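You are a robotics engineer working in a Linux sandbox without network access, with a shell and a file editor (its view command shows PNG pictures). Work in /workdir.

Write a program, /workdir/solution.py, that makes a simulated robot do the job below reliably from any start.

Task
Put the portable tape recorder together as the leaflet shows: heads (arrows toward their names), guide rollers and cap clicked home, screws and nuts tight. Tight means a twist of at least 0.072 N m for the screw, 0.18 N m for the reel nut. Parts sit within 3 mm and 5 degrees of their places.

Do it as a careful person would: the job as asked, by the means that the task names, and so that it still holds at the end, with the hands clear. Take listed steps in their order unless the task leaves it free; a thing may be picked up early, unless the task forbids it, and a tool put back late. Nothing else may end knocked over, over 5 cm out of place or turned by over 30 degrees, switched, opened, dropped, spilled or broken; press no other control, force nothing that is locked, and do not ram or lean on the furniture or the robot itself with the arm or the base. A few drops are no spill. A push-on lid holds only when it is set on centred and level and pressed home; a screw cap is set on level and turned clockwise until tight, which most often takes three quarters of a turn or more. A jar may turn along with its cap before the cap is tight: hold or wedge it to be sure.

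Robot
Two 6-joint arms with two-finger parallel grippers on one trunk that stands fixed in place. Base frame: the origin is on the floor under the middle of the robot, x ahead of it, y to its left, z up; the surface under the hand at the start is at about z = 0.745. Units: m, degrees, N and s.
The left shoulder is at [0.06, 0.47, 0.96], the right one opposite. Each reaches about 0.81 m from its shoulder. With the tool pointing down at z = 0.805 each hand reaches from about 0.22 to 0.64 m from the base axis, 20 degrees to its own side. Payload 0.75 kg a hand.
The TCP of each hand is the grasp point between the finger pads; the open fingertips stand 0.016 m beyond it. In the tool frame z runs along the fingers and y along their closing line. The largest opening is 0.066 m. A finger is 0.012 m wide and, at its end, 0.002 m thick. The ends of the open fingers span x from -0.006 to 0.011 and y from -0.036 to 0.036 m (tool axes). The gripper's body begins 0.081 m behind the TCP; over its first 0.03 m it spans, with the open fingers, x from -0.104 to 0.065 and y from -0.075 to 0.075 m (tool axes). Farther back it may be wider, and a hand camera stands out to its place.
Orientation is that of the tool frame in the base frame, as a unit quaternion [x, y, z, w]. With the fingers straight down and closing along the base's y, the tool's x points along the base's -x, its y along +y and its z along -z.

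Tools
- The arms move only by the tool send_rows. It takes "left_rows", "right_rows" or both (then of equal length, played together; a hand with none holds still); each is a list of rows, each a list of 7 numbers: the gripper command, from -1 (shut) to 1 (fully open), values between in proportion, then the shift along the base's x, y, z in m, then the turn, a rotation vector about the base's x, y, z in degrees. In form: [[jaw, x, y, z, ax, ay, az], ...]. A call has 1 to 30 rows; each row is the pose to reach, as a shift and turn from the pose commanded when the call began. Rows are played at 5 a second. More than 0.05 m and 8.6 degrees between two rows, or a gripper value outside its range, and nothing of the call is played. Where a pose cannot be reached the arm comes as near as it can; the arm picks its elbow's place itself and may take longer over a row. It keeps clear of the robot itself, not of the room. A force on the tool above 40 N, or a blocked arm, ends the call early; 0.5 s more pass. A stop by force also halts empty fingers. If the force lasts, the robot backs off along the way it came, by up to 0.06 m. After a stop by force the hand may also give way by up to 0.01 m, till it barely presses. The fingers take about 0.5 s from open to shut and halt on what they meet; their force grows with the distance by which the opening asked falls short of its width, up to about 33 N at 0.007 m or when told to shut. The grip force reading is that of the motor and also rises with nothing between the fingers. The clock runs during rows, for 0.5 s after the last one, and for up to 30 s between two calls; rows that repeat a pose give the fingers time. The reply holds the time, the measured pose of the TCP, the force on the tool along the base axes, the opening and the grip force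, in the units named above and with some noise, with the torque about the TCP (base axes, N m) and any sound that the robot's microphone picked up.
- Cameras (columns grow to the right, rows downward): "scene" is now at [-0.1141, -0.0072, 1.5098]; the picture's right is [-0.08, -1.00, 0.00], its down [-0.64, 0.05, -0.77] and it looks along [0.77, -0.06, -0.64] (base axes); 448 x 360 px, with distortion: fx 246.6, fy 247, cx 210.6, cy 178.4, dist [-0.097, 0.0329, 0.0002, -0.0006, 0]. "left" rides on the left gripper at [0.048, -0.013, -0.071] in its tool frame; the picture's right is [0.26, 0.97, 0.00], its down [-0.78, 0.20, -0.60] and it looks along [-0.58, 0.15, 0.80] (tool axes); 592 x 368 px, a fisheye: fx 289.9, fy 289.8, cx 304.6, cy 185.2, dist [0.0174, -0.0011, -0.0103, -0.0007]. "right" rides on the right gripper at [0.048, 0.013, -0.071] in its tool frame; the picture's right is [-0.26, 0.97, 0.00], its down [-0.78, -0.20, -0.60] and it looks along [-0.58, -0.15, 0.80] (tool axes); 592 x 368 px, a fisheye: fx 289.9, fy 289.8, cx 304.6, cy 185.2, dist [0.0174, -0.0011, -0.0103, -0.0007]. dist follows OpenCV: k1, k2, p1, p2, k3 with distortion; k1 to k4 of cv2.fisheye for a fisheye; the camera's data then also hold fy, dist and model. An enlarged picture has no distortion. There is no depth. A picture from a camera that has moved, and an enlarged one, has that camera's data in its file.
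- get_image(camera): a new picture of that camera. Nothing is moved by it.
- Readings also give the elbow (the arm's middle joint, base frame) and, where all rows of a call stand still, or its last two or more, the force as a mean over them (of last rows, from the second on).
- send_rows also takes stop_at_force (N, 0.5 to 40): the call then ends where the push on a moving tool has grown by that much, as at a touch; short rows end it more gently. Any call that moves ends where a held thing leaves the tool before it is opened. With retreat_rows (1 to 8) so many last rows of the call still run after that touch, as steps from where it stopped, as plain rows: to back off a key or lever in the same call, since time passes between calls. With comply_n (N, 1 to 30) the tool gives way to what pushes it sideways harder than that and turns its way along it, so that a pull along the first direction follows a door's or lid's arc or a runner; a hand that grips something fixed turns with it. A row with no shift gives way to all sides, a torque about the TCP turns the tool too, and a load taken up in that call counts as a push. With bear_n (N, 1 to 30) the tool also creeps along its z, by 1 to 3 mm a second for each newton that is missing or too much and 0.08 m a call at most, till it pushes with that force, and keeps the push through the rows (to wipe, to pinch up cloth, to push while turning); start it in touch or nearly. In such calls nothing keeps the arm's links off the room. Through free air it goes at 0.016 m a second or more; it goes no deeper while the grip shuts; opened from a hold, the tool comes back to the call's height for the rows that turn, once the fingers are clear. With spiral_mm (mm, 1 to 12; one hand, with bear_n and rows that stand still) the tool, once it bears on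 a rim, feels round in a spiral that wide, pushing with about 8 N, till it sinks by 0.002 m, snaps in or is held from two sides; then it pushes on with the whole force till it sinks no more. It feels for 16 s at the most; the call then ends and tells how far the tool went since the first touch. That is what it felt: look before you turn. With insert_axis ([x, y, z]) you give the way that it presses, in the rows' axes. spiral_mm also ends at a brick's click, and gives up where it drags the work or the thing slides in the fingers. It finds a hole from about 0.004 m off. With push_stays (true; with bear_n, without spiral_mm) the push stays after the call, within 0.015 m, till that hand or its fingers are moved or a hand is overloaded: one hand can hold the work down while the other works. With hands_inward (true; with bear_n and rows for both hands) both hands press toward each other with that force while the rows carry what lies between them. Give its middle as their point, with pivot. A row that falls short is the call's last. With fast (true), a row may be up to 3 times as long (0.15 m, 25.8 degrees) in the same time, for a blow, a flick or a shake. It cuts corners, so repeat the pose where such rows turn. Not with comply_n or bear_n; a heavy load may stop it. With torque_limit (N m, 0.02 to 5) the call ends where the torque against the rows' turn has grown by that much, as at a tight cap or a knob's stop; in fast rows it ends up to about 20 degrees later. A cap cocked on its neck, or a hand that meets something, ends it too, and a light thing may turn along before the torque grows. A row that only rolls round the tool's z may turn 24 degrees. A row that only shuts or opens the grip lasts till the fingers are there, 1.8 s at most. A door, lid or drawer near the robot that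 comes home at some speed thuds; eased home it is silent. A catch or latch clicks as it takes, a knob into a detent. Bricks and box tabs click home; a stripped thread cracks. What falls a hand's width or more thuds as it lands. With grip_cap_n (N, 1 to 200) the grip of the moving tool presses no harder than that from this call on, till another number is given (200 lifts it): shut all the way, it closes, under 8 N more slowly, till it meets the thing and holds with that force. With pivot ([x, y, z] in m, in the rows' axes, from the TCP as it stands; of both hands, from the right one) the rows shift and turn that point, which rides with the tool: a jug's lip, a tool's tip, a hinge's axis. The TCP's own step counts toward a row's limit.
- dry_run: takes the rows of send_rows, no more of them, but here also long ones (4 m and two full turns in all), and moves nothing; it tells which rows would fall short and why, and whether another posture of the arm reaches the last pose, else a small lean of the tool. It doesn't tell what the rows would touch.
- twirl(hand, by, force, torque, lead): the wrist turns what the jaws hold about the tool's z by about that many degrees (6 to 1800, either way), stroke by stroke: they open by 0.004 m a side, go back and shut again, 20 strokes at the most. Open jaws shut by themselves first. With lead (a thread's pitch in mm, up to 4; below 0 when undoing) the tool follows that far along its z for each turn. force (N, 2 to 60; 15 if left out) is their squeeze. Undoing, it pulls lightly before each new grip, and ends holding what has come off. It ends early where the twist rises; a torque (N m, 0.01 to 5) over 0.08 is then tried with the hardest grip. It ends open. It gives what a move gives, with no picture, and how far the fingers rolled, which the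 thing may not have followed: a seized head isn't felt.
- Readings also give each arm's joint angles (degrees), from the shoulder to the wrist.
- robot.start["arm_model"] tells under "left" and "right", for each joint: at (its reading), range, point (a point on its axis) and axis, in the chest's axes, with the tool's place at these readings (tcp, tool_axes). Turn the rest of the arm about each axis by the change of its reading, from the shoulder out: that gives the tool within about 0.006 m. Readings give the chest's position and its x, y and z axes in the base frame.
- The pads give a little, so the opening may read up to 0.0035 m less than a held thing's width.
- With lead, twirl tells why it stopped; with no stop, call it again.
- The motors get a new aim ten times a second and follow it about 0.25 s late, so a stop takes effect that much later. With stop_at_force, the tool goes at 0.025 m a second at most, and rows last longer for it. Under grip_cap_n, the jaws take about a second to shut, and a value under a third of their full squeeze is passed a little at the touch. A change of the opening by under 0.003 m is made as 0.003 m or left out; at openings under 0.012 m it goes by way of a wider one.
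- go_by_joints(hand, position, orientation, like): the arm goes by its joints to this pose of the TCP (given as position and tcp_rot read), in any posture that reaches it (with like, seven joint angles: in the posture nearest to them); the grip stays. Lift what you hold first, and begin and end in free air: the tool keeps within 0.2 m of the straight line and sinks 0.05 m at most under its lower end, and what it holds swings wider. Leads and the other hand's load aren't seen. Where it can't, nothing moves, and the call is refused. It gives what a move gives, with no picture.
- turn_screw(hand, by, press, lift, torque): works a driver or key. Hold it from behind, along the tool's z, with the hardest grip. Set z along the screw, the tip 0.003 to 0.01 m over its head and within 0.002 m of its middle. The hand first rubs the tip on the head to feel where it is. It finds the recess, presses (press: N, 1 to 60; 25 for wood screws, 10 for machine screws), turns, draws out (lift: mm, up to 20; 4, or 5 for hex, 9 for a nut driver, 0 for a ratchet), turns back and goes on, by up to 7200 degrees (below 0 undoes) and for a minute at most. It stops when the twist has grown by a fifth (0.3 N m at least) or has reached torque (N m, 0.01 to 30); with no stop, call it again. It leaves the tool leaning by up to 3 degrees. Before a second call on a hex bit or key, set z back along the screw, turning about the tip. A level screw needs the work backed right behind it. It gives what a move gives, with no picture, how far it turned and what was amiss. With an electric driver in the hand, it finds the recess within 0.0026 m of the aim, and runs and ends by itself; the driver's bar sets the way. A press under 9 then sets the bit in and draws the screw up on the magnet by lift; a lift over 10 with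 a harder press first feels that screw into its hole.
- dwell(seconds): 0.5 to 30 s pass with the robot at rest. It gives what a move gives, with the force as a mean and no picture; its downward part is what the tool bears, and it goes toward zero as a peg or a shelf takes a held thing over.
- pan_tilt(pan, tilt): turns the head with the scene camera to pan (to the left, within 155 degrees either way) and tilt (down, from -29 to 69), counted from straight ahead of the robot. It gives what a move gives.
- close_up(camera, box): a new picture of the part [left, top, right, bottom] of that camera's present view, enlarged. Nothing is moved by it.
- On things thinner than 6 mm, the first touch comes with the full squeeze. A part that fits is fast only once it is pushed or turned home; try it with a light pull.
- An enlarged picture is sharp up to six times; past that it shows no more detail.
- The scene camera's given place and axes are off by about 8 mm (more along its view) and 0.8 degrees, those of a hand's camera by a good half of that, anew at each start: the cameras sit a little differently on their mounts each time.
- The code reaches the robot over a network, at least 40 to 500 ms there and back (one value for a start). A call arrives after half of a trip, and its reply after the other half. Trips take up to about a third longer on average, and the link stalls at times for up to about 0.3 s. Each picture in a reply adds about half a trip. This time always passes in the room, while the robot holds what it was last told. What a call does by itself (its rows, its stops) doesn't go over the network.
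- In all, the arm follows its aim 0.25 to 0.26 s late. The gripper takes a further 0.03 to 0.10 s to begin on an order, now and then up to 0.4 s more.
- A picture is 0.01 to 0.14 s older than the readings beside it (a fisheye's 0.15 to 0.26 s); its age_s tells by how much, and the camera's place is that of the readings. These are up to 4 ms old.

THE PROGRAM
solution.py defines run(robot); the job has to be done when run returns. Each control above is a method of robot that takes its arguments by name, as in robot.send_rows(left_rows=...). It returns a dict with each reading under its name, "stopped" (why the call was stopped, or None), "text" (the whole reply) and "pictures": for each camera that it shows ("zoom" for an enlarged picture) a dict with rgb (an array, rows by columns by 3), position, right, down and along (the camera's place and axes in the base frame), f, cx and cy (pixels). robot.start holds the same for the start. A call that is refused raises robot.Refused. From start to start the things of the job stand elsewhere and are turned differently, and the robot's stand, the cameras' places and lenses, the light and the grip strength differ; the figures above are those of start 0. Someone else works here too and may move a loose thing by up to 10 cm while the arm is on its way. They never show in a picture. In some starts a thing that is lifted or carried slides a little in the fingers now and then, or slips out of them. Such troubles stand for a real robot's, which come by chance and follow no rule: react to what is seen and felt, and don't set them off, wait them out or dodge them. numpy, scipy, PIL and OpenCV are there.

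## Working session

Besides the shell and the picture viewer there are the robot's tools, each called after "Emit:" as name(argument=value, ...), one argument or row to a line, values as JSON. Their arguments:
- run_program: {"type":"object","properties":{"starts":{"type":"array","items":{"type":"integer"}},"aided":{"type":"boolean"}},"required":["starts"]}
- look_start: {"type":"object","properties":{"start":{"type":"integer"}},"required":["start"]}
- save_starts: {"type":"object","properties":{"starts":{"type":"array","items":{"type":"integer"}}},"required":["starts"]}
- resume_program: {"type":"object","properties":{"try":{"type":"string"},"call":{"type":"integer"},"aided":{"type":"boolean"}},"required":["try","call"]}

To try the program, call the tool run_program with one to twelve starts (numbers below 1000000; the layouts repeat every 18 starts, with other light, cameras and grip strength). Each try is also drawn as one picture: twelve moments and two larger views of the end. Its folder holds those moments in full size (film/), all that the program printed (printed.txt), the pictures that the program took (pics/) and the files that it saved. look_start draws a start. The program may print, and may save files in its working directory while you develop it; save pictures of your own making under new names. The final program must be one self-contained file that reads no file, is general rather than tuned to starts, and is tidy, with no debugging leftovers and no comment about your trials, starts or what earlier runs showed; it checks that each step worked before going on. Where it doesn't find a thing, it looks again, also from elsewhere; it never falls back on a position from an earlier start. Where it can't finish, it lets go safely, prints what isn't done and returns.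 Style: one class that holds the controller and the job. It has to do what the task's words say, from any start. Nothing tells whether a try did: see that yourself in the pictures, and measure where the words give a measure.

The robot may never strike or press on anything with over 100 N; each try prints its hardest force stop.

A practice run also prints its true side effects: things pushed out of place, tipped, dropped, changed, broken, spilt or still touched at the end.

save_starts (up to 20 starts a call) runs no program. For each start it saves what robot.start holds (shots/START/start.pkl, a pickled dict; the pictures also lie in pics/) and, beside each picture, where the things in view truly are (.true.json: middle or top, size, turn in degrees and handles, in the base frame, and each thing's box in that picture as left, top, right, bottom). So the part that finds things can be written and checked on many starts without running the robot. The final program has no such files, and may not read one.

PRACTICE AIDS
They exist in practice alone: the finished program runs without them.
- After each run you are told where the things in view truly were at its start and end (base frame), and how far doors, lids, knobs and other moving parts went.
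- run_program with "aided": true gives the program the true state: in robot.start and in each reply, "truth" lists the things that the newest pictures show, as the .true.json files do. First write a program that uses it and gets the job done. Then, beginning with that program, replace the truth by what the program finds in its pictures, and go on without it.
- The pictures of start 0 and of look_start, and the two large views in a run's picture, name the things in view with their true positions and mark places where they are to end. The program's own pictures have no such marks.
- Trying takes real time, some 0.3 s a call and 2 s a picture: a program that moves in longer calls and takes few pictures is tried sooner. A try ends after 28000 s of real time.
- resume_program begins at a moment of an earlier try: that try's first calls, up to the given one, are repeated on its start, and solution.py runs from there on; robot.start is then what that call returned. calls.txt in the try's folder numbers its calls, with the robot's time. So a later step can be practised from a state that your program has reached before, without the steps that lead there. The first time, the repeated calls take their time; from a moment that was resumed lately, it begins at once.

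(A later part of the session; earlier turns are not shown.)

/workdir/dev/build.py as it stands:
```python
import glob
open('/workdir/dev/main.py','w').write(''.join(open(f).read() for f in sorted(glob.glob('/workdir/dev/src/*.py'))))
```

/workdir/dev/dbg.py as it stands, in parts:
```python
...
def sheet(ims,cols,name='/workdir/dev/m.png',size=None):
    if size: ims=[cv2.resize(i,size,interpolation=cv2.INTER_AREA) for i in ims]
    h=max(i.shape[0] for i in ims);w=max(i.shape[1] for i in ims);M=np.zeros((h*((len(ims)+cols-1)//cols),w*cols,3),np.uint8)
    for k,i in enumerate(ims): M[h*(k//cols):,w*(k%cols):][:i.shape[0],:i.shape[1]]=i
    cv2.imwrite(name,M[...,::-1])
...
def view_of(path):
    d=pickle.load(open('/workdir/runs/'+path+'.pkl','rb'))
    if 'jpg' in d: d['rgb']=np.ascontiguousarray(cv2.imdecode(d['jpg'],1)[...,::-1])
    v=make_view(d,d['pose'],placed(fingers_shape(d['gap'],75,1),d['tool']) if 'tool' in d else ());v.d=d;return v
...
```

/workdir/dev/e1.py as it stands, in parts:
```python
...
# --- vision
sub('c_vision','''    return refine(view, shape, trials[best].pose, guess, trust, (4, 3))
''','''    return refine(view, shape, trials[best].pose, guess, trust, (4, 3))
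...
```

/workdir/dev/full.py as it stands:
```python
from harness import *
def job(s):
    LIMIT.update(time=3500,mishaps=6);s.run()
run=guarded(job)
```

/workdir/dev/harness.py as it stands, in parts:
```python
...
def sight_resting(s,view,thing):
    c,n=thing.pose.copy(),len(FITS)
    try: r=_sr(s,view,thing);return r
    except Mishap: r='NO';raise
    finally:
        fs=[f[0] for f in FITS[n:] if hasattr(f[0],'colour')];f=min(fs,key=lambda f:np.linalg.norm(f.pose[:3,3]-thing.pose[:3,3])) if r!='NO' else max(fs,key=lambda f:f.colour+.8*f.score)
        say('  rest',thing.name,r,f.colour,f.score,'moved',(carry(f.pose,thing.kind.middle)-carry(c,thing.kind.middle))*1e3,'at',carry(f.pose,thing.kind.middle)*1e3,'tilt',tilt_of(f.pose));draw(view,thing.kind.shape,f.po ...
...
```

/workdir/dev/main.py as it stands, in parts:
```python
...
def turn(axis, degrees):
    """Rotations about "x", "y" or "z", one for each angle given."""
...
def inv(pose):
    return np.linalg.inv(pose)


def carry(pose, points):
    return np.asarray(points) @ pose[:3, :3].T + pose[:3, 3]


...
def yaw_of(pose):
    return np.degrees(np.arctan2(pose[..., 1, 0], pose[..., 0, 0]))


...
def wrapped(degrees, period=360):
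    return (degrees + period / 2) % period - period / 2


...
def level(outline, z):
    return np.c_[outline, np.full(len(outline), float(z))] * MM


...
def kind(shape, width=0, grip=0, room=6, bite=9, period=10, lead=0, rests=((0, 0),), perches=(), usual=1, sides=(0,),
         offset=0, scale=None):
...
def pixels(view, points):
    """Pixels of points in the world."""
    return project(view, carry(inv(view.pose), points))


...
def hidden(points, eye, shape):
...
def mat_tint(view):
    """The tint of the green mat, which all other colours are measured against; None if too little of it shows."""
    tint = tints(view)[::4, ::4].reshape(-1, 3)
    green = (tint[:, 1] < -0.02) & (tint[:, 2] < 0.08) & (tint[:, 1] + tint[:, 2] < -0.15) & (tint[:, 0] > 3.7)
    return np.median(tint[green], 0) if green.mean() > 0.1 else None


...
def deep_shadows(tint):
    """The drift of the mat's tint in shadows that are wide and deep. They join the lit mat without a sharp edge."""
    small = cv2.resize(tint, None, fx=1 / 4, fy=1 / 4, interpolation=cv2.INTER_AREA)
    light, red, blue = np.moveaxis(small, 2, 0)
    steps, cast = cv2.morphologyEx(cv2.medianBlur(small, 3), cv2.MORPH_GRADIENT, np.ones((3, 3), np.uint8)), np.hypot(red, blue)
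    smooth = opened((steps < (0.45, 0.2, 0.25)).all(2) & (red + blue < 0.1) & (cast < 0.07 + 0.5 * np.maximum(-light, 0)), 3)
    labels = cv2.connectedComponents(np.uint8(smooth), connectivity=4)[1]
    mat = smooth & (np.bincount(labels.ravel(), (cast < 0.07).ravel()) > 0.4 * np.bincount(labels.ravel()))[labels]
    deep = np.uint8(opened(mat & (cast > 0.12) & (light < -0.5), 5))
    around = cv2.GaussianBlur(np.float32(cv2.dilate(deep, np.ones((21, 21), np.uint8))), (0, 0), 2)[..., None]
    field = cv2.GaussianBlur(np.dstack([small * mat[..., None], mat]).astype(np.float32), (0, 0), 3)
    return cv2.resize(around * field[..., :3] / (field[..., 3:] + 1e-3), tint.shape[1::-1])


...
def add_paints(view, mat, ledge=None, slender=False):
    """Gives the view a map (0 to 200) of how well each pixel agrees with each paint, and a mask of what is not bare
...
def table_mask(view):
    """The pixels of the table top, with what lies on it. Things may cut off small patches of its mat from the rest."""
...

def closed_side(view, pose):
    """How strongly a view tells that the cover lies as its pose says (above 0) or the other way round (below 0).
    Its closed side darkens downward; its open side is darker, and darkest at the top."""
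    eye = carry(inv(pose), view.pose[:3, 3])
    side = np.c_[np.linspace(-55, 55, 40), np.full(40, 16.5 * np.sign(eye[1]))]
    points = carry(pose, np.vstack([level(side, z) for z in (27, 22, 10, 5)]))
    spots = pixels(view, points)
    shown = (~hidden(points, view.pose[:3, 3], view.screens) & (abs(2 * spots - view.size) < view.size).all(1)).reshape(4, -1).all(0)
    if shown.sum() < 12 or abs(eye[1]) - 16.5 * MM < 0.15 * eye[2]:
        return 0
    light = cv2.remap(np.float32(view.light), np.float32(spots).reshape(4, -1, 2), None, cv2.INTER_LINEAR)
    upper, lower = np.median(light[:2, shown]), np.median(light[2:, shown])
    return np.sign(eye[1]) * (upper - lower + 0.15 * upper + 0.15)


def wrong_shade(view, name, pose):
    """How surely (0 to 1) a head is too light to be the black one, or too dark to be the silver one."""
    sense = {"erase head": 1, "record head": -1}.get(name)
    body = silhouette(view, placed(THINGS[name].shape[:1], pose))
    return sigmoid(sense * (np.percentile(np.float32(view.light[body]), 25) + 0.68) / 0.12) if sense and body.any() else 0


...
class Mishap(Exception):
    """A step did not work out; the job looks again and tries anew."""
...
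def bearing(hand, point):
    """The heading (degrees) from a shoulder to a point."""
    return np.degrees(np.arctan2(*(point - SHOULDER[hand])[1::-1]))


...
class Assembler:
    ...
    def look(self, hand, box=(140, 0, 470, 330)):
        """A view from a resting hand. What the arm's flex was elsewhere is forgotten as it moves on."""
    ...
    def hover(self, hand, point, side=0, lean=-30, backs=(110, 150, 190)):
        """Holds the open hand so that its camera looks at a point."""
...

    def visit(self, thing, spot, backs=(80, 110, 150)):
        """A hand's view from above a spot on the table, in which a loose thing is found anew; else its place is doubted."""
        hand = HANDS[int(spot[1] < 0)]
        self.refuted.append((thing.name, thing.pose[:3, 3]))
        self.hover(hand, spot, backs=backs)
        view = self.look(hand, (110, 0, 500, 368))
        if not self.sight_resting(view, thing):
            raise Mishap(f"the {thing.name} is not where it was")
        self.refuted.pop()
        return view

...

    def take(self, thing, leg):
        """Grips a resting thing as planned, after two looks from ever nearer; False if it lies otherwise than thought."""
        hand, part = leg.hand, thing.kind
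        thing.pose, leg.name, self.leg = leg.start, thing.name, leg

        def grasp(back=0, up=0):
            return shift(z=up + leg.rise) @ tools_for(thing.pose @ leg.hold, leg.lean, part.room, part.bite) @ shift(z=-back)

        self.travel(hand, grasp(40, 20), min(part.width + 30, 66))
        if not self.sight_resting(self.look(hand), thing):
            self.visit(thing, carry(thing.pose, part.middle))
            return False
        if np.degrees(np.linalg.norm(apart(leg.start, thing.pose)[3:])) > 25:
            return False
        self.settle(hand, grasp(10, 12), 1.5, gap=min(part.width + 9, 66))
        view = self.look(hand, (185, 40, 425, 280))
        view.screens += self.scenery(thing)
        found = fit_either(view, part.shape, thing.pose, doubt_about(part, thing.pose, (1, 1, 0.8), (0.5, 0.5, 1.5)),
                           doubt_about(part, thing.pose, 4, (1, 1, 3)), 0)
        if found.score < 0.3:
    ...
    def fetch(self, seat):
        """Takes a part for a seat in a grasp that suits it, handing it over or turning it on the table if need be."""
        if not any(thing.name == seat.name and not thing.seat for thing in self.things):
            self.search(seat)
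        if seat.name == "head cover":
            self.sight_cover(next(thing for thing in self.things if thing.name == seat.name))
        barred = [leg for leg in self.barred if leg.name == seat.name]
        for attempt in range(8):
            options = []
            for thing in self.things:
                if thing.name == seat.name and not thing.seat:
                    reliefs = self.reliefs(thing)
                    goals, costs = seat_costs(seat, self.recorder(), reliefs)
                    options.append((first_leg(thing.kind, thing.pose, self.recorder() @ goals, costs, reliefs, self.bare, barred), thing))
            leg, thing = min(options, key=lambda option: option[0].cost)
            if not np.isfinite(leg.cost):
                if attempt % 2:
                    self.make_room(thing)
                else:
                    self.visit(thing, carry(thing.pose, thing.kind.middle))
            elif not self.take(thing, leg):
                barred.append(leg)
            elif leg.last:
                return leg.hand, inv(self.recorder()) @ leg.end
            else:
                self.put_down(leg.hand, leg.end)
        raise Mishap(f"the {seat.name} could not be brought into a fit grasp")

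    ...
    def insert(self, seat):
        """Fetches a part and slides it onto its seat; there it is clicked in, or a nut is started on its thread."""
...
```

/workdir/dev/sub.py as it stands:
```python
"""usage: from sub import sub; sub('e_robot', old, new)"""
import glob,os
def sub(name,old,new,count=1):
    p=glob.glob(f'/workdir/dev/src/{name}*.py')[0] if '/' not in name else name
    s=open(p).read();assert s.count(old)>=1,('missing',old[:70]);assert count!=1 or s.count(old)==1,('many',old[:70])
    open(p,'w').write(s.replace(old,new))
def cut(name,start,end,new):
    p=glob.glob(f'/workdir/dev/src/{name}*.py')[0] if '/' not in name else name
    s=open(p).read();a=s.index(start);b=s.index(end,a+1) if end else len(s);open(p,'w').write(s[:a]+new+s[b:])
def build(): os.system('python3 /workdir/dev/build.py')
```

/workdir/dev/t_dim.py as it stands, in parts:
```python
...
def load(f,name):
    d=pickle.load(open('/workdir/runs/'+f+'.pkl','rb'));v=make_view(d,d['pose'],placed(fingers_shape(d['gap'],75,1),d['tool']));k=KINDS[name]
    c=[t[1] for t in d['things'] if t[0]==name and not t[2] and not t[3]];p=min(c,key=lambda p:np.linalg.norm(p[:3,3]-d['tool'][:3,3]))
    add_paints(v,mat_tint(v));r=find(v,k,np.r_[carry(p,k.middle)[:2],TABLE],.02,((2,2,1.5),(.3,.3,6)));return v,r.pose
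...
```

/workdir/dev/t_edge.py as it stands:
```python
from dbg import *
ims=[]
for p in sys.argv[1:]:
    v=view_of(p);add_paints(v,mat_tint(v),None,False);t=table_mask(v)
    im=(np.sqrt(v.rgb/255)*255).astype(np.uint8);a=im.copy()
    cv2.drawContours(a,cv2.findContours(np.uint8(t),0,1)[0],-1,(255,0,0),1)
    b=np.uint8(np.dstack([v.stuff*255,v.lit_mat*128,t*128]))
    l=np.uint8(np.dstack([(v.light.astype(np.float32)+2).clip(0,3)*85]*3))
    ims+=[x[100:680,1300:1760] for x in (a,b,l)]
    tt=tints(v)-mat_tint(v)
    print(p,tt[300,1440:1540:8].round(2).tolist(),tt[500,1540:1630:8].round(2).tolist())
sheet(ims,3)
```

View /workdir/dev/m.png

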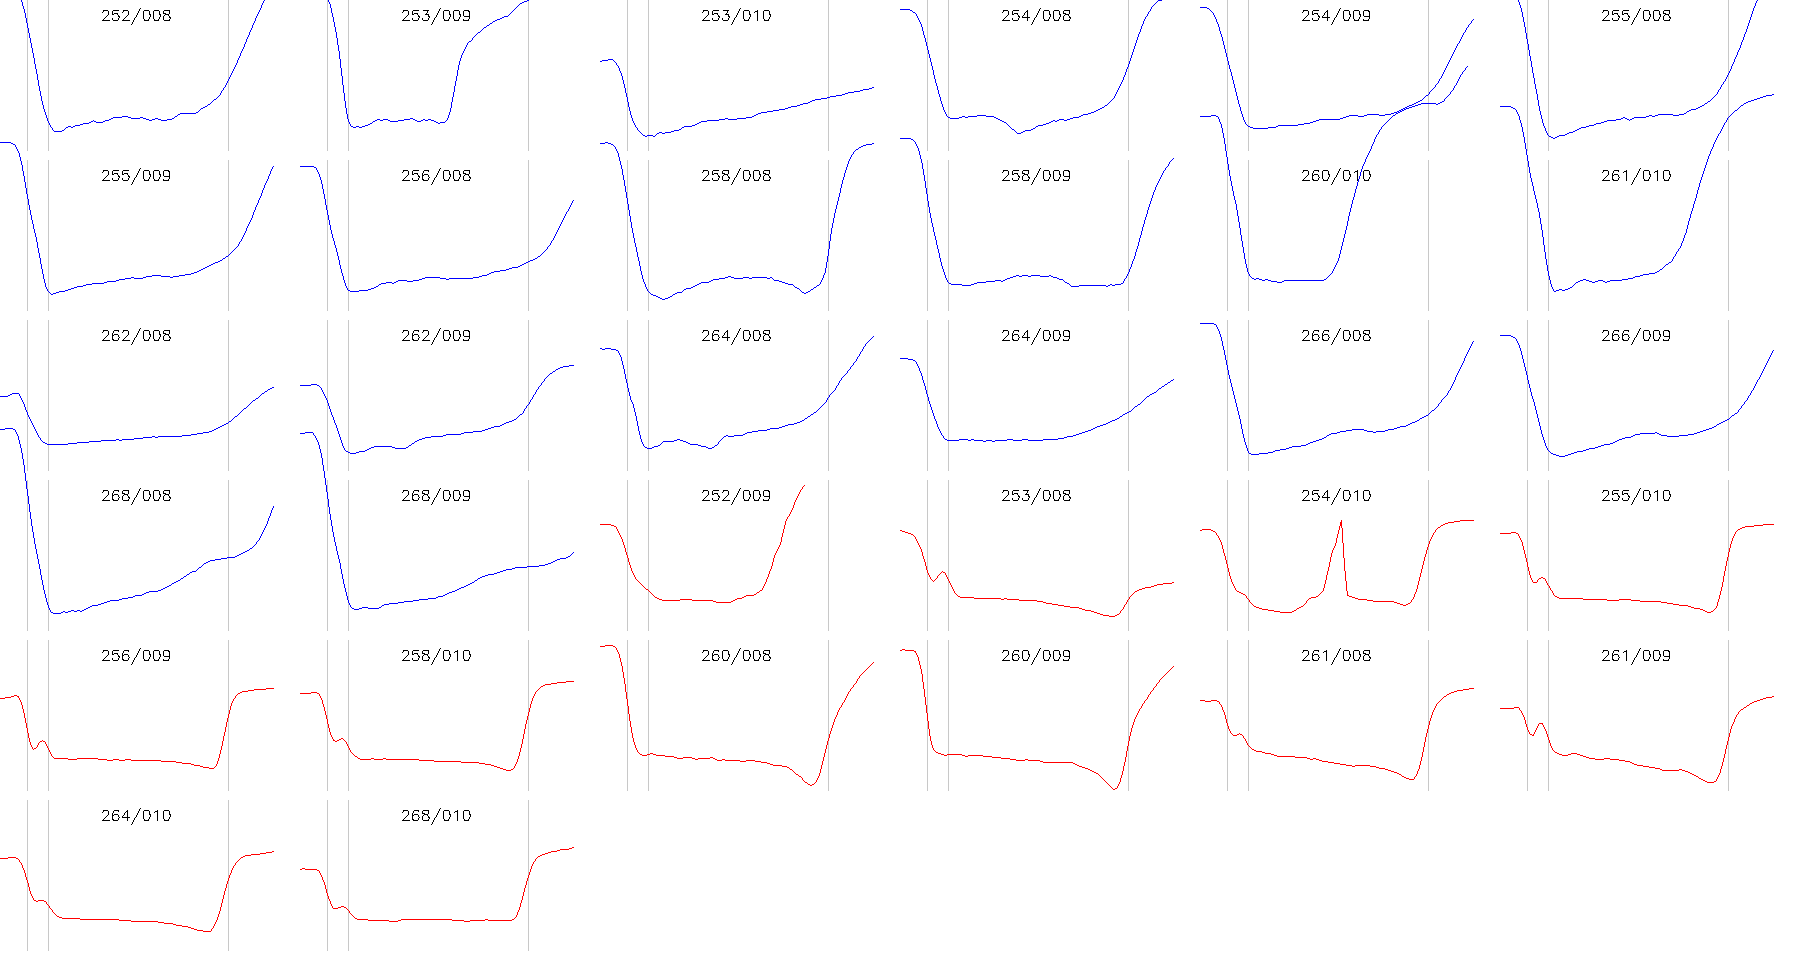

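```bash
cd /workdir/dev; cat > t_side6.py <<'E'
from dbg import *
C=pickle.load(open('/tmp/side_cases.pkl','rb'))
rows=[]
for tag,v,pose in C:
    add_paints(v,mat_tint(v) if mat_tint(v) is not None else np.array([4.8,-.1,-.15]))
    eye=carry(inv(pose),v.pose[:3,3]);zs=[27,22,10,6,2,-2,-6]
    side=np.c_[np.linspace(-62,62,60),np.full(60,16.5*np.sign(eye[1]))]
    P=carry(pose,np.vstack([level(side,z) for z in zs]));px=pixels(v,P)
    shown=(~hidden(P,v.pose[:3,3],v.screens)&(abs(2*px-v.size)<v.size).all(1)).reshape(len(zs),-1).all(0)
    L=cv2.remap(np.float32(v.light),np.float32(px).reshape(len(zs),-1,2),None,1)[:,shown]
    if shown.sum()<12: print(tag,'hidden');continue
    m=lambda x:float(np.median(x))
    foot=m((L[5]-L[4])-(L[4]-L[3])-(L[6]-L[5]));foot2=m((L[5]-L[4])-(L[4]-L[3])*2-(L[6]-L[5])*1)
    rows.append((int(eye[1]>0),tag,shown.sum(),round((abs(eye[1])-.0165)/eye[2],1),m(L[0]+L[1]-L[2]-L[3])/2,m(L[0]+L[1])/2,foot,foot2,closed_side(v,pose)*np.sign(eye[1])))
for r in sorted(rows): print(*r[:4],np.array(r[4:]))
E
python3 t_side6.py
```

```text
252/009 hidden
254/010 hidden
260/010 hidden
0 252/008 54 0.6 [-0.09 -2.25 -0.25 -0.39 -0.32]
0 253/009 58 2.2 [-0.98 -1.93 -0.05 -0.18 -1.18]
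0 253/010 59 0.7 [-0.24 -0.77 -0.08 -0.16 -0.22]
0 254/008 55 1.4 [-0.13 -1.48  0.18 -0.07 -0.1 ]
0 254/009 60 0.6 [-0.11 -1.67 -0.36 -0.47 -0.24]
0 255/008 54 0.9 [-0.24 -2.05 -0.33 -0.48 -0.36]
0 255/009 55 0.7 [-0.15 -2.04 -0.55 -0.7  -0.31]
0 256/008 58 0.6 [-0.11 -1.71 -0.37 -0.44 -0.25]
0 258/008 54 1.0 [-0.09 -2.02  0.59  0.62 -0.23]
0 258/009 53 0.7 [ 0.01 -1.92 -0.33 -0.38 -0.15]
0 261/010 60 0.6 [-0.61 -2.35 -0.61 -1.48 -0.84]
0 262/008 52 0.6 [-0.08 -0.73 -0.12 -0.19 -0.02]
0 262/009 49 1.3 [-0.26 -1.    0.03 -0.11 -0.26]
0 264/008 52 1.4 [-0.2  -1.31 -0.24 -0.4  -0.25]
0 264/009 51 0.7 [-0.09 -1.22 -0.13 -0.26 -0.15]
0 266/008 54 0.7 [-0.28 -1.83 -0.41 -0.51 -0.38]
0 266/009 51 0.7 [-0.26 -1.71 -0.37 -0.48 -0.35]
0 268/008 55 1.0 [-0.38 -2.46 -0.33 -0.38 -0.62]
0 268/009 53 0.7 [-0.32 -2.4  -0.13 -0.21 -0.59]
1 253/008 56 0.7 [ 0.12 -0.44  0.34  0.39  0.22]
1 255/010 60 0.7 [ 0.08 -0.98  0.92  0.88  0.1 ]
1 256/009 55 0.6 [ 0.03 -0.83  0.85  0.84  0.07]
1 258/010 60 0.6 [ 0.07 -1.03  0.88  0.86  0.07]
1 260/008 50 0.7 [ 0.14 -1.6   0.6   0.74  0.08]
1 260/009 57 0.7 [ 0.14 -1.53  0.85  1.07  0.09]
1 261/008 59 1.0 [ 0.19 -0.79  0.83  0.85  0.25]
1 261/009 51 0.6 [ 0.15 -0.81  0.71  0.75  0.19]
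1 264/010 60 0.6 [ 0.08 -0.89  0.64  0.57  0.11]
1 268/010 14 0.7 [ 0.08 -0.81  0.63  0.63  0.08]
```

```bash
cd /workdir/dev; grep -h -E "SIDELOOK|NOPE" ../runs/036*/log.txt | grep -v "##" | awk '{print $2,$3,$4,$5}' | sort | awk '{print $1,$2,$4}' | sort | uniq -c; cat > ed_tmp.py <<'E'
from sub import *
cut('c_vision','def closed_side(view, pose):','def wrong_shade(','''def closed_side(view, pose):
    """How strongly a view tells that the cover lies as its pose says (above 0) or the other way round (below 0).
    Its closed side darkens downward and has a sharp foot; its open side is darker, and darkest at the top."""
    eye = carry(inv(pose), view.pose[:3, 3])
    side = np.c_[np.linspace(-62, 62, 60), np.full(60, 16.5 * np.sign(eye[1]))]
    points = carry(pose, np.vstack([level(side, z) for z in (25, 8, 6, 2, -2, -6)]))
    spots = pixels(view, points)
    shown = (~hidden(points, view.pose[:3, 3], view.screens) & (abs(2 * spots - view.size) < view.size).all(1)).reshape(6, -1).all(0)
    if shown.sum() < 12 or abs(eye[1]) - 16.5 * MM < 0.15 * eye[2]:
        return 0
    upper, lower, *foot = cv2.remap(np.float32(view.light), np.float32(spots).reshape(6, -1, 2), None, cv2.INTER_LINEAR)[:, shown]
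    sharpness = np.median((-2, 1, -1) @ np.diff(foot, axis=0))
    return np.sign(eye[1]) * (0.5 * sharpness + 1.5 * np.median(upper - lower) + 0.2 * np.median(upper) + 0.05)


''')
cut('e_robot','    def visit(self, thing, spot, backs','    def take(self, thing, leg):','''    def visit(self, thing):
        """Finds a loose thing anew with a hand's camera; else its place is doubted."""
        spot = carry(thing.pose, thing.kind.middle)
        hand = HANDS[int(spot[1] < 0)]
        self.refuted.append((thing.name, thing.pose[:3, 3]))
        self.hover(hand, spot, backs=(80, 110, 150))
        if not self.sight_resting(self.look(hand, (110, 0, 500, 368)), thing):
            raise Mishap(f"the {thing.name} is not where it was")
        self.refuted.pop()

    def sight_cover(self, thing):
        """Looks at the cover's long sides, till it is clear which of them is the open one."""
        middle, evidence = carry(thing.pose, thing.kind.middle), 0
        headings = sorted(wrapped(yaw_of(thing.pose) + np.array([90, -90])), key=abs)
        for hand, heading in itertools.product(HANDS[::1 if middle[1] > 0 else -1], headings):
            with suppress(Mishap):
                if abs(evidence) < 0.6:
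                    self.hover(hand, middle, heading - bearing(hand, middle), 15, (110, 150))
                    view = self.look(hand, (110, 0, 500, 368))
                    evidence += closed_side(view, thing.pose) if self.sight_resting(view, thing) else 0
        if not evidence:
            self.visit(thing)
        thing.pose = thing.pose @ turn("z", 180 * (evidence < 0))

''')
sub('e_robot','            self.visit(thing, carry(thing.pose, part.middle))\n','            self.visit(thing)\n')
sub('e_robot','self.visit(thing, carry(thing.pose, thing.kind.middle))','self.visit(thing)')
build()
E
python3 ed_tmp.py; grep -n "visit" harness.py full.py; python3 t_side6.py | awk '{print $1,$2,$(NF-1),$NF}' | paste - - - -; cat harness.py
```

```text
     14 NOPE left a
      2 NOPE right a
     10 SIDELOOK left True
     22 SIDELOOK right True
252/009 hidden 252/009 hidden	254/010 hidden 254/010 hidden	260/010 hidden 260/010 hidden	0 252/008 -0.39 -0.78]
0 253/009 -0.18 -1.86]	0 253/010 -0.16 -0.56]	0 254/008 -0.07 -0.41]	0 254/009 -0.47 -0.73]
0 255/008 -0.48 -0.92]	0 255/009 -0.7 -0.87]	0 256/008 -0.44 -0.67]	0 258/008 0.62 -0.23]
0 258/009 -0.38 -0.56]	0 261/010 -1.48 -1.84]	0 262/008 -0.3 ]	0 262/009 -0.5 ]
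0 264/008 -0.4 -0.66]	0 264/009 -0.26 -0.45]	0 266/008 -0.51 -1.03]	0 266/009 -0.48 -0.91]
0 268/008 -0.38 -1.28]	0 268/009 -0.21 -1.03]	1 253/008 0.39 0.33]	1 255/010 0.88 0.42]
1 256/009 0.84 0.32]	1 258/010 0.86 0.38]	1 260/008 0.74 0.25]	1 260/009 0.5 ]
1 261/008 0.6 ]	1 261/009 0.5 ]	1 264/010 0.57 0.28]	1 268/010 0.63 0.33]
"""dev only: logging wrappers round the program"""
import os,traceback,builtins,resource
from dbg import *
START=int(os.getcwd().split('start')[-1]) if 'start' in os.getcwd() else -1
F=open('log.txt','w') if START>=0 else sys.stdout
CALLS=[];N=[0];A=[None];FITS=[];VIEW=[None];LIMIT=dict(time=9e9,mishaps=99);MIS=[];TRUTH=[[]]
class Enough(Exception): pass
def say(*a):
    t=A[0].reply.get('time_s',0) if A[0] else 0
    print('%6.0f'%t,*[round(float(x),2) if isinstance(x,(float,np.floating)) else x.round(1) if isinstance(x,np.ndarray) and abs(x).max()>1 else x for x in a],file=F,flush=True)
def mmdeg(s): return (np.array(s)*[1e3,1e3,1e3,57.3,57.3,57.3]).round(1)
def save(im,tag):
    N[0]+=1;n=f'v{N[0]:03d}_{tag}.jpg'.replace(' ','_');cv2.imwrite(n,im[...,::-1],[1,85]);return n
def wrap(name,before=None,after=None,cls=None):
    cls=cls or main.Assembler;f=getattr(cls,name)
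    def g(*a,**k):
        c=before(*a,**k) if before else None
        r=f(*a,**k)
        if after: after(c,r,*a,**k)
        return r
    setattr(cls,name,g)
def flush():
    v=VIEW[0]
    if v is not None: save(v.im,getattr(v,'hand','head'));VIEW[0]=None
def keep(v,s,**k):
    pickle.dump(dict(jpg=cv2.imencode('.jpg',v.rgb[...,::-1],[1,98,cv2.IMWRITE_JPEG_SAMPLING_FACTOR,cv2.IMWRITE_JPEG_SAMPLING_FACTOR_444])[1],f=v.f,cx=v.centre[0],cy=v.centre[1],pose=v.pose,mats=s.mats,truth=TRUTH[0],things=[(t.name,t.pose,t.seat and SEATS_ID[id(t.seat)]+1,t is s.held,t.done) for t in s.things],**k),open('v%03d.pkl'%(N[0]+1),'wb'))
SEATS_ID={id(x):i for i,x in enumerate(SEATS)}
def _look(c,v,s,*a,**k):
    flush();v.im=(np.sqrt(v.rgb/255)*255).astype(np.uint8);VIEW[0]=v;say('look',v.hand,'-> v%03d'%(N[0]+1));del FITS[:]
    keep(v,s,tool=s.tool(v.hand),gap=s.gap(v.hand),rec=s.recorder())
def _over(c,v,s):
    flush();v.im=(np.sqrt(v.rgb/255)*255).astype(np.uint8);say('overview',v.size,'-> v%03d'%(N[0]+1));keep(v,s,err=None if s.seen is None else s.recorder()@inv(s.seen));N[0]+=1;v.n=N[0]
def _spot(c,r,s,v): say('  spot',FITS[-1][0].score,r[:3,3]*1e3,yaw_of(r));draw(v,RECORDER.shape,r,v.im)
def _list(c,r,s,v,first):
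    for t in s.things:
        draw(v,t.kind.shape,s.pose_of(t),v.im,(0,255,0) if t.seat else (255,0,0));cv2.putText(v.im,t.name[:6],tuple(np.int32(pixels(v,s.pose_of(t)[:3,3])+(15,-15)).tolist()),0,.6,(255,255,0),2)
    cv2.imwrite('v%03d_head.jpg'%v.n,v.im[...,::-1]);cv2.imwrite('v%03d_floor.png'%v.n,np.uint8(np.dstack([(s.reliefs()[0]-TABLE).clip(0,.08)*3000,(s.floor>TABLE+MM)*128,s.bare*90]))[::-2,::-2])
    say('SURVEY',len(s.things),'rec',s.recorder()[:3,3]*1e3,yaw_of(s.recorder()),'err',np.degrees(s.errors[0:6]),np.degrees(s.errors[12:18]),mmdeg(s.errors[30:]),'cpu',time.process_time(),'MB',resource.getrusage(0).ru_maxrss//1000)
def _things(c,r,v,wanted,height,*a): say('  things',height,' '.join(f'{n[:2]+n[-3:]}:{f.merit:.2f}' for n,f in r))
_fit=main.fit
def fit_(view,shape,guess,cov,keep=4):
    t=time.process_time();r=_fit(view,shape,guess,cov,keep);FITS.append((r,mmdeg(apart(guess,r.pose)),time.process_time()-t));return r
main.fit=fit_
def _n(*a,**k): return len(FITS)
def _obs(c,r,s,view,shape,predict,least):
    f,d,t=max(FITS[c:],key=lambda f:f[0].score);say('  rec' if len(shape)>5 else '  fingers',r,' '.join('%.2f'%f[0].score for f in FITS[c:]),f.points,d)
    draw(view,shape,view.pose@predict(s.errors),VIEW[0].im,(255,0,0) if r else (255,0,255),9)
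_sr=main.Assembler.sight_resting
def sight_resting(s,view,thing):
    c,n=thing.pose.copy(),len(FITS)
    try: r=_sr(s,view,thing);return r
    except Mishap: r='NO';raise
    finally:
        fs=[f[0] for f in FITS[n:] if hasattr(f[0],'colour')];f=min(fs,key=lambda f:np.linalg.norm(f.pose[:3,3]-thing.pose[:3,3])) if r!='NO' else max(fs,key=lambda f:f.colour+.8*f.score)
        say('  rest',thing.name,r,f.colour,f.score,'moved',(carry(f.pose,thing.kind.middle)-carry(c,thing.kind.middle))*1e3,'at',carry(f.pose,thing.kind.middle)*1e3,'tilt',tilt_of(f.pose));draw(view,thing.kind.shape,f.pose,view.im,(0,255,0),9)
def _held0(s,view,*a): return s.held.pose.copy(),len(FITS)
def _held(c,r,s,view,*a):
    h=s.held;g=h.kind.holds[0][:3,3];c,n=c
    say('  held',' '.join('%.2f'%f[0].score for f in FITS[n:]),'grip at',carry(h.pose,g)*1e3,'slid',(carry(h.pose,g)-carry(c,g))*1e3,np.degrees(rotvec(h.pose[:3,:3]@c[:3,:3].T)).round(1),'gap',s.gap(view.hand));draw(view,h.kind.shape,s.tool(view.hand)@h.pose,view.im,(0,255,0),9)
def _send0(s,hand,*a,**k):
    if s.reply['time_s']>LIMIT['time']: raise Enough
    return s.arms[hand].aim.copy(),s.joints(hand)
def _send(c,r,s,hand,aims,*a,**k):
    CALLS.append(dict(hand=hand,aim0=c[0],q0=c[1],aim=aims[-1] if len(aims) else c[0],n=len(aims),q=s.joints(hand),lead=s.arms[hand].rising.copy(),F=s.reply[hand+'_ft_force'],M=s.reply[hand+'_moment'],t=s.reply['time_s'],w=s.gap(hand),stopped=r,caller=[sys._getframe(i).f_code.co_name for i in range(2,7)]))
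    if r: say('  !!',r[:130],CALLS[-1]['caller'])
def _settle0(s,*a,**k): return len(CALLS)
def _settle(c,r,s,hand,goal,within,*a,**k): say('  settle',len(CALLS)-c,'calls, miss',s.tip_miss(hand,goal).round(1),'of',within,'Fz',s.reply[hand+'_ft_force'][2])
def _take0(s,thing,leg): say('TAKE',thing.name,leg.hand,'lean',leg.lean,'cost',leg.cost,'rise',leg.rise,'last',leg.last,'end',leg.end[:3,3]*1e3,round(yaw_of(leg.end)),round(tilt_of(leg.end)),'tilts',round(180-tilt_of(leg.start@leg.hold@leaning(0,leg.lean))),round(180-tilt_of(leg.end@leg.hold@leaning(0,leg.lean))),'cpu',time.process_time())
def _grip0(s,hand,gap):
    if gap==0 and VIEW[0] is not None and len(FITS)==1 and not hasattr(FITS[0][0],'colour') and s.leg: say('  second',FITS[0][0].score,FITS[0][1]);draw(VIEW[0],THINGS[s.leg.name].shape,FITS[0][0].pose,VIEW[0].im,(0,255,0),9)
def _grip(c,r,s,hand,gap,**k): say('  grip',gap,'->',s.gap(hand),s.reply[hand+'_gripper_force'])
CUR=[None]
def off(s,hand):
    P=inv(s.recorder())@s.tool(hand)@(s.held.pose if s.held else FINGERTIPS);return (P[:3,3]-CUR[0].pose[:3,3])*1e3,round(float(tilt_of(P)),1)
def _follow(c,r,s,hand,tools,gap=None,pushes=0,**k):
    who=sys._getframe(2).f_code.co_name
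    if who in('slide','press','press_in','swing','set_home'): say('   ',who,len(tools),'push',round(float(np.max(pushes))),*off(s,hand),'F',np.round(s.reply[hand+'_ft_force']))
    if who=='tighten':
        t=s.tool(hand);tw=(s.reply[hand+'_moment']+np.cross(t[:3,3]-(s.recorder()@CUR[0].pose)[:3,3],s.reply[hand+'_ft_force']))[2];say('    wind %.3f %.3f'%(tw,np.dot(s.reply[hand+'_moment'],-t[:3,2])),'lag',np.degrees(s.arms[hand].aim-s.joints(hand)).round(2),'gap',s.gap(hand),'h',s.height_of(s.thing_on(CUR[0])),'F',np.round(s.reply[hand+'_ft_force']),'TQ %.3f'%k['torque_limit'] if r and 'torque' in r else '')
def _creep0(s,hand,goal,*a): return len(CALLS),s.tip_miss(hand,goal).round(1)
def _creep(c,r,s,hand,goal,*a):
    if sys._getframe(2).f_code.co_name!='settle': say('    creep',r,len(CALLS)-c[0],*c[1],'|',*off(s,hand),'F',np.round(s.reply[hand+'_ft_force']))
def _nudge(c,r,s,hand,goal,**k):
    if sys._getframe(2).f_code.co_name=='ease': say('    ease',*off(s,hand),'miss',s.tip_miss(hand,goal).round(1),'F',np.round(s.reply[hand+'_ft_force']))
def _ease(c,r,s,hand,seat,goal): say('  EASE',r,s.height_above(hand,goal),'rest',seat.rest,'clear',seat.clear)
def _measure(c,r,s,view,t):
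    f=min(FITS[c:],key=lambda f:np.linalg.norm(f[0].pose-s.pose_of(t)))[0] if r else max(FITS[c:],key=lambda f:f[0].score)[0];rec=[x for x in TRUTH[0] if 'tape' in x['name']]
    near=[x for x in TRUTH[0] if x['name']==t.name and np.linalg.norm(np.array(x['centre'])-(s.recorder()@t.seat.pose)[:3,3])<.05]
    say('  MEASURE',t.name,r,f.score,((t.pose-t.seat.pose)[:3,3]*1e3).round(1),'yaw',yaw_of(t.pose),'tilt',tilt_of(t.pose),'truth',[(round((x['centre'][2]-TABLE-DECK-t.seat.pose[2,3]-t.kind.middle[2])*1e3,1),float(wrapped(x['yaw']-rec[0]['yaw'])) if rec else None,x.get('tilt')) for x in near])
    draw(view,t.kind.shape,f.pose,view.im,(0,255,0) if r else (255,0,255),9)
def _adv0(s,seat): CUR[0]=seat;say('=====',seat.name,SEATS_ID[id(seat)],'finish' if s.thing_on(seat) else 'insert');dump(s)
def _stroke(c,r,s,t,pose,pen): say('STROKE',r.hand,r.by,'cost',r.cost,'tilt',180-tilt_of(pose@r.grasp))
def tell(*a):
    say('MISHAP' if sys.exc_info()[0] else 'PRINT',*a);builtins.print(*a)
    if sys.exc_info()[0]:
        say('   in',[f.name for f in traceback.extract_tb(sys.exc_info()[2]) if f.name!='g'] if sys.exc_info()[0] is Mishap else traceback.format_exc());MIS.append(a[0].split(':')[0])
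        if MIS.count(MIS[-1])>=LIMIT['mishaps']: raise Enough
def _side(c,r,view,pose): say('  SIDE',r,'was',round(yaw_of(pose)),'truth',[x['yaw'] for x in TRUTH[0] if x['name']=='head cover'])
def _play0(s,paths,**k): return {h:s.tool(h) for h in paths}
def _play(c,r,s,paths,**k):
    if len(paths)>1: say('TOW',r,*[x for h in paths for x in(h,((s.tool(h)-c[h])[:3,3]*1e3).round(1),'of',((paths[h][-1]-paths[h][0])[:3,3]*1e3).round(),np.round(s.reply[h+'_ft_force']),s.gap(h))])
def _berth(c,r,s): say('BERTH',*((None,) if r is None else (r[:3,3]*1e3,yaw_of(r))))
def install():
    wrap('nudge',None,_nudge);wrap('ease',None,_ease);wrap('play',_play0,_play);wrap('berth',None,_berth)
    wrap('closed_side',None,_side,main)
    main.Assembler.sight_resting=sight_resting;main.print=tell;wrap('find_things',None,_things,main)
    for n,b,a in (('look',None,_look),('overview',None,_over),('spot_recorder',None,_spot),('list_things',None,_list),('observe',_n,_obs),('sight_held',_held0,_held),('send',_send0,_send),('settle',_settle0,_settle),('take',_take0,None),('grip',_grip0,_grip),('follow',None,_follow),('creep',_creep0,_creep),('measure',_n,_measure),('advance',_adv0,None),('plan_stroke',None,_stroke)): wrap(n,b,a)
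class Counting:
    def __init__(s,robot): s.r=robot;s.n=0;s.start=robot.start;s.Refused=getattr(robot,'Refused',KeyError)
    def __getattr__(s,name):
        f=getattr(s.r,name)
        def g(**k):
            try: r=f(**k)
            except s.Refused as e: say('  REFUSED',name,str(e)[:200]);raise
            s.n+=1
            if r.get('truth') and r.get('pictures'): TRUTH[0]=r['truth']
            if name in('send_rows','go_by_joints'):
                extra=[l[:170] for l in r.get('text','').split('\n') if l and not l.startswith(('time_s','left_','right_','chest','head pan','left joints allow','right joints allow','stopped in','stops so far','truth'))]
                if extra: say('  ##',s.n,extra)
            return r
        return g
def dump(s):
    d={k:v for k,v in s.__dict__.items() if k not in('robot','floor','bare','reply','things','held','offered')};d['bare']=cv2.imencode('.png',np.uint8(s.bare))[1];d['floor']=cv2.imencode('.png',np.uint8(((s.floor-TABLE)*1e3).round().clip(0,255)))[1]
    d['things']=[dict(t.__dict__,kind=None,seat=t.seat and SEATS_ID[id(t.seat)]+1) for t in s.things]
    pickle.dump(d,open('state%04d.pkl'%s.robot.n,'wb'));say('state at call',s.robot.n)
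def restore(s,path):
    d=pickle.load(open(path,'rb'));s.__dict__.update(d);s.bare=cv2.imdecode(d['bare'],0)>0;s.floor=np.float32(cv2.imdecode(d['floor'],0)*MM+TABLE);s.held=s.offered=None
    if hasattr(s,'robot'): s.robot.n=int(path[-8:-4])
    s.things=[SimpleNamespace(**dict(t,kind=THINGS[t['name']],seat=t['seat'] and SEATS[t['seat']-1])) for t in d['things']]
def guarded(job):
    def run(robot):
        install();robot=Counting(robot);s=A[0]=main.Assembler(robot)
        try: job(s)
        except Enough: say('ENOUGH')
        except Exception: say('CRASH',traceback.format_exc())
        flush();pickle.dump(CALLS,open('calls.pkl','wb'));say('END',sum(t.done for t in s.things),'done; mishaps',len(MIS),'cpu',time.process_time(),'MB',resource.getrusage(0).ru_maxrss//1000)
    return run
def only(indices): main.LEAFLET=[x for x in ([s for s in step if SEATS_ID[id(s)] in indices] for step in LEAFLET) if x]
```

```bash
cd /workdir/dev; sed -n 276,282p src/c_vision.py; cat > ed_tmp.py <<'E'
from sub import *
sub('c_vision','''    """The drift of the mat's tint in shadows that are wide and deep. They join the lit mat without a sharp edge."""''','''    """The drift of the mat's tint in shadows that are wide and deep. They join the lit mat softly, or are greener than it."""''')
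sub('c_vision','''    mat = smooth & (np.bincount(labels.ravel(), (cast < 0.07).ravel()) > 0.4 * np.bincount(labels.ravel()))[labels]
''','''    lit, greener = (np.bincount(labels.ravel(), mask.ravel()) / np.bincount(labels.ravel()).clip(1)
                    for mask in (cast < 0.07, (red + blue < -0.12) & (light < -0.7)))
    mat = smooth & ((lit > 0.4) | (greener > 0.5))[labels]
''')
build()
E
cp main.py /tmp/main_before.py; python3 ed_tmp.py; python3 t_edge.py 035_start237/v001 >/dev/null; ls /tmp/hv | head -50 | tr '\n' ' '; ls ../runs | grep -E "^03[0-9]" | tr '\n' ' '
```

```text
def add_paints(view, mat, ledge=None, slender=False):
    """Gives the view a map (0 to 200) of how well each pixel agrees with each paint, and a mask of what is not bare
    ground. The ground is the mat and, where a mask of it is given, a ledge; slender things show on that by their edges."""
    tint = tints(view) - mat.astype(np.float32)
    near = np.float32((np.hypot(tint[..., 1], tint[..., 2]) < 0.07) & (abs(tint[..., 0]) < 0.6))[..., None]
    small = cv2.GaussianBlur(cv2.resize(np.dstack([tint * near, near]), None, fx=1 / 8, fy=1 / 8, interpolation=cv2.INTER_AREA), (0, 0), 6)
a00.pkl a01.pkl a02.pkl a03.pkl a04.pkl a05.pkl a06.pkl a07.pkl a08.pkl a09.pkl b00.pkl b02.pkl b03.pkl b05.pkl b14.pkl b19.pkl b24.pkl b29.pkl b43.pkl b48.pkl b62.pkl b67.pkl c144.pkl c145.pkl c147.pkl c148.pkl c149.pkl c150.pkl c153.pkl c154.pkl c156.pkl c158.pkl c159.pkl c160.pkl r_a00.pkl r_a01.pkl r_a02.pkl r_a03.pkl r_a04.pkl r_a05.pkl r_a06.pkl r_a07.pkl r_a08.pkl r_a09.pkl r_b00.pkl r_b02.pkl r_b03.pkl r_b05.pkl r_b14.pkl r_b19.pkl 030_start162 030_start164 030_start166 030_start169 030_start170 030_start172 030_start173 030_start174 030_start175 030_start176 030_start178 030_start179 031_start180 031_start181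 031_start182 031_start184 031_start186 031_start187 031_start189 031_start190 031_start192 031_start194 031_start196 031_start197 032_start0 032_start1 032_start2 032_start3 033_start201 033_start202 033_start203 033_start204 033_start205 033_start206 033_start208 033_start209 033_start211 033_start212 033_start213 033_start215 034_start216 034_start217 034_start218 034_start219 034_start221 034_start222 034_start223 034_start225 034_start227 034_start230 034_start231 034_start233 035_start237 035_start238 035_start239 035_start240 035_start241 035_start242 035_start244 035_start245 035_start247 035_start248 035_start249 035_start251 036_start252 036_start253 036_start254 036_start255 036_start256 036_start258 036_start260 036_start261 036_start262 036_start264 036_start266 036_start268 
```

View /workdir/dev/m.png

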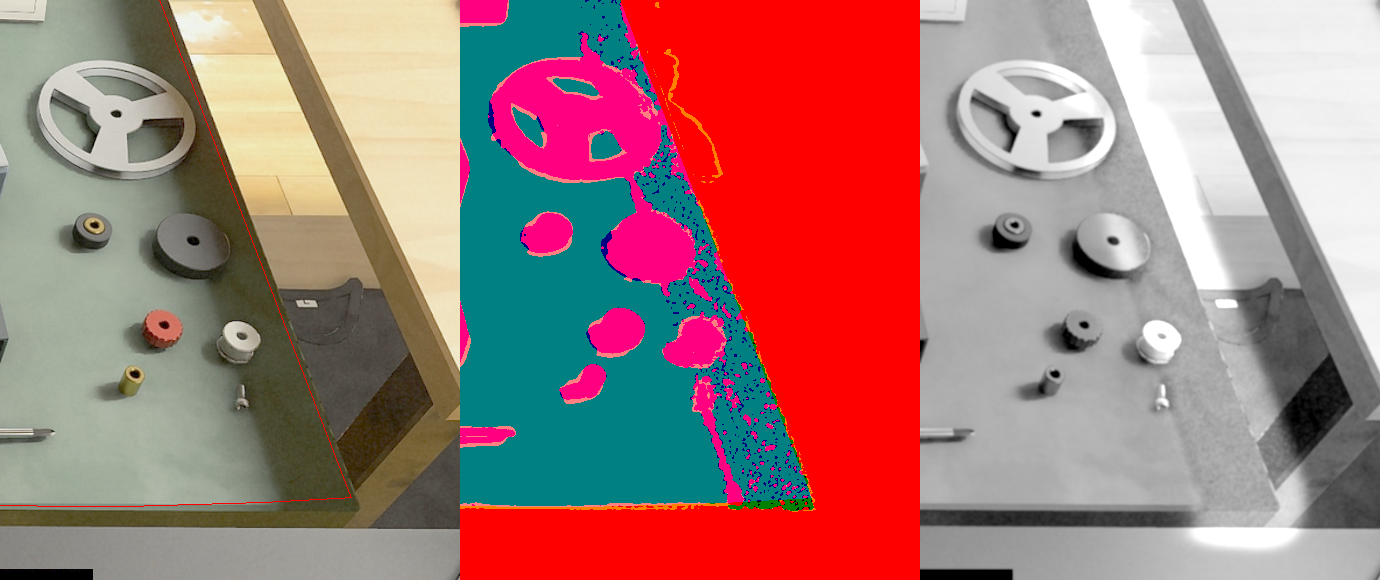

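```bash
cd /workdir/dev; cat > t_diff.py <<'E'
from dbg import *
sys.path.insert(0,'/tmp');import main_before as old
k,n=map(int,sys.argv[1:3])
for d in sorted(glob.glob('/workdir/runs/03[0-6]*'))[k::n]:
    if not glob.glob(d+'/v001.pkl') or '032' in d: continue
    tag=d[14:]+'/v001';v=view_of(tag)
    if 'err' not in v.d: continue
    w=view_of(tag);m=mat_tint(v);add_paints(v,m);old.add_paints(w,m);t=table_mask(v);t0=old.table_mask(w)
    a,b=v.stuff&t,w.stuff&t0
    if (a^b).sum()>50 or (t^t0).sum()>50: print(tag,'stuff gained',(a&~b).sum(),'lost',(b&~a).sum(),'table',(t&~t0).sum(),(t0&~t).sum(),flush=True)
E
(python3 t_diff.py 0 2 > /tmp/d0 & python3 t_diff.py 1 2 > /tmp/d1; wait); cat /tmp/d0 /tmp/d1 | sort
```

```text
030_start162/v001 stuff gained 450 lost 4 table 0 0
030_start173/v001 stuff gained 213 lost 5 table 215 0
031_start196/v001 stuff gained 171 lost 3255 table 0 0
031_start197/v001 stuff gained 410 lost 1148 table 63 0
033_start204/v001 stuff gained 66 lost 1 table 128 0
033_start208/v001 stuff gained 314 lost 0 table 0 0
034_start230/v001 stuff gained 375 lost 1680 table 0 0
035_start237/v001 stuff gained 690 lost 16276 table 25 0
035_start242/v001 stuff gained 542 lost 3606 table 0 23
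035_start249/v001 stuff gained 1 lost 1879 table 0 0
036_start260/v001 stuff gained 49 lost 3921 table 0 0
036_start264/v001 stuff gained 116 lost 1823 table 12 1644
036_start268/v001 stuff gained 1025 lost 12090 table 0 293
```

```bash
cd /workdir/dev; cat > t_diff2.py <<'E'
from dbg import *
sys.path.insert(0,'/tmp');import main_before as old
ims=[]
for tag in sys.argv[1:]:
    v=view_of(tag+'/v001');w=view_of(tag+'/v001');m=mat_tint(v);add_paints(v,m);old.add_paints(w,m);t=table_mask(v);t0=old.table_mask(w)
    a,b=v.stuff&t,w.stuff&t0;im=(np.sqrt(v.rgb/255)*255).astype(np.uint8)
    im[a&~b]=(255,0,0);im[b&~a]=im[b&~a]//2+np.uint8((0,0,127));cv2.putText(im,tag,(20,50),0,1.5,(255,255,0),3);ims.append(cv2.resize(im[:800],None,fx=.5,fy=.5,interpolation=cv2.INTER_AREA))
sheet(ims,2)
E
python3 t_diff2.py 031_start196 031_start197 034_start230 035_start242 035_start249 036_start260 036_start264 036_start268
```

```text
(no output)
```

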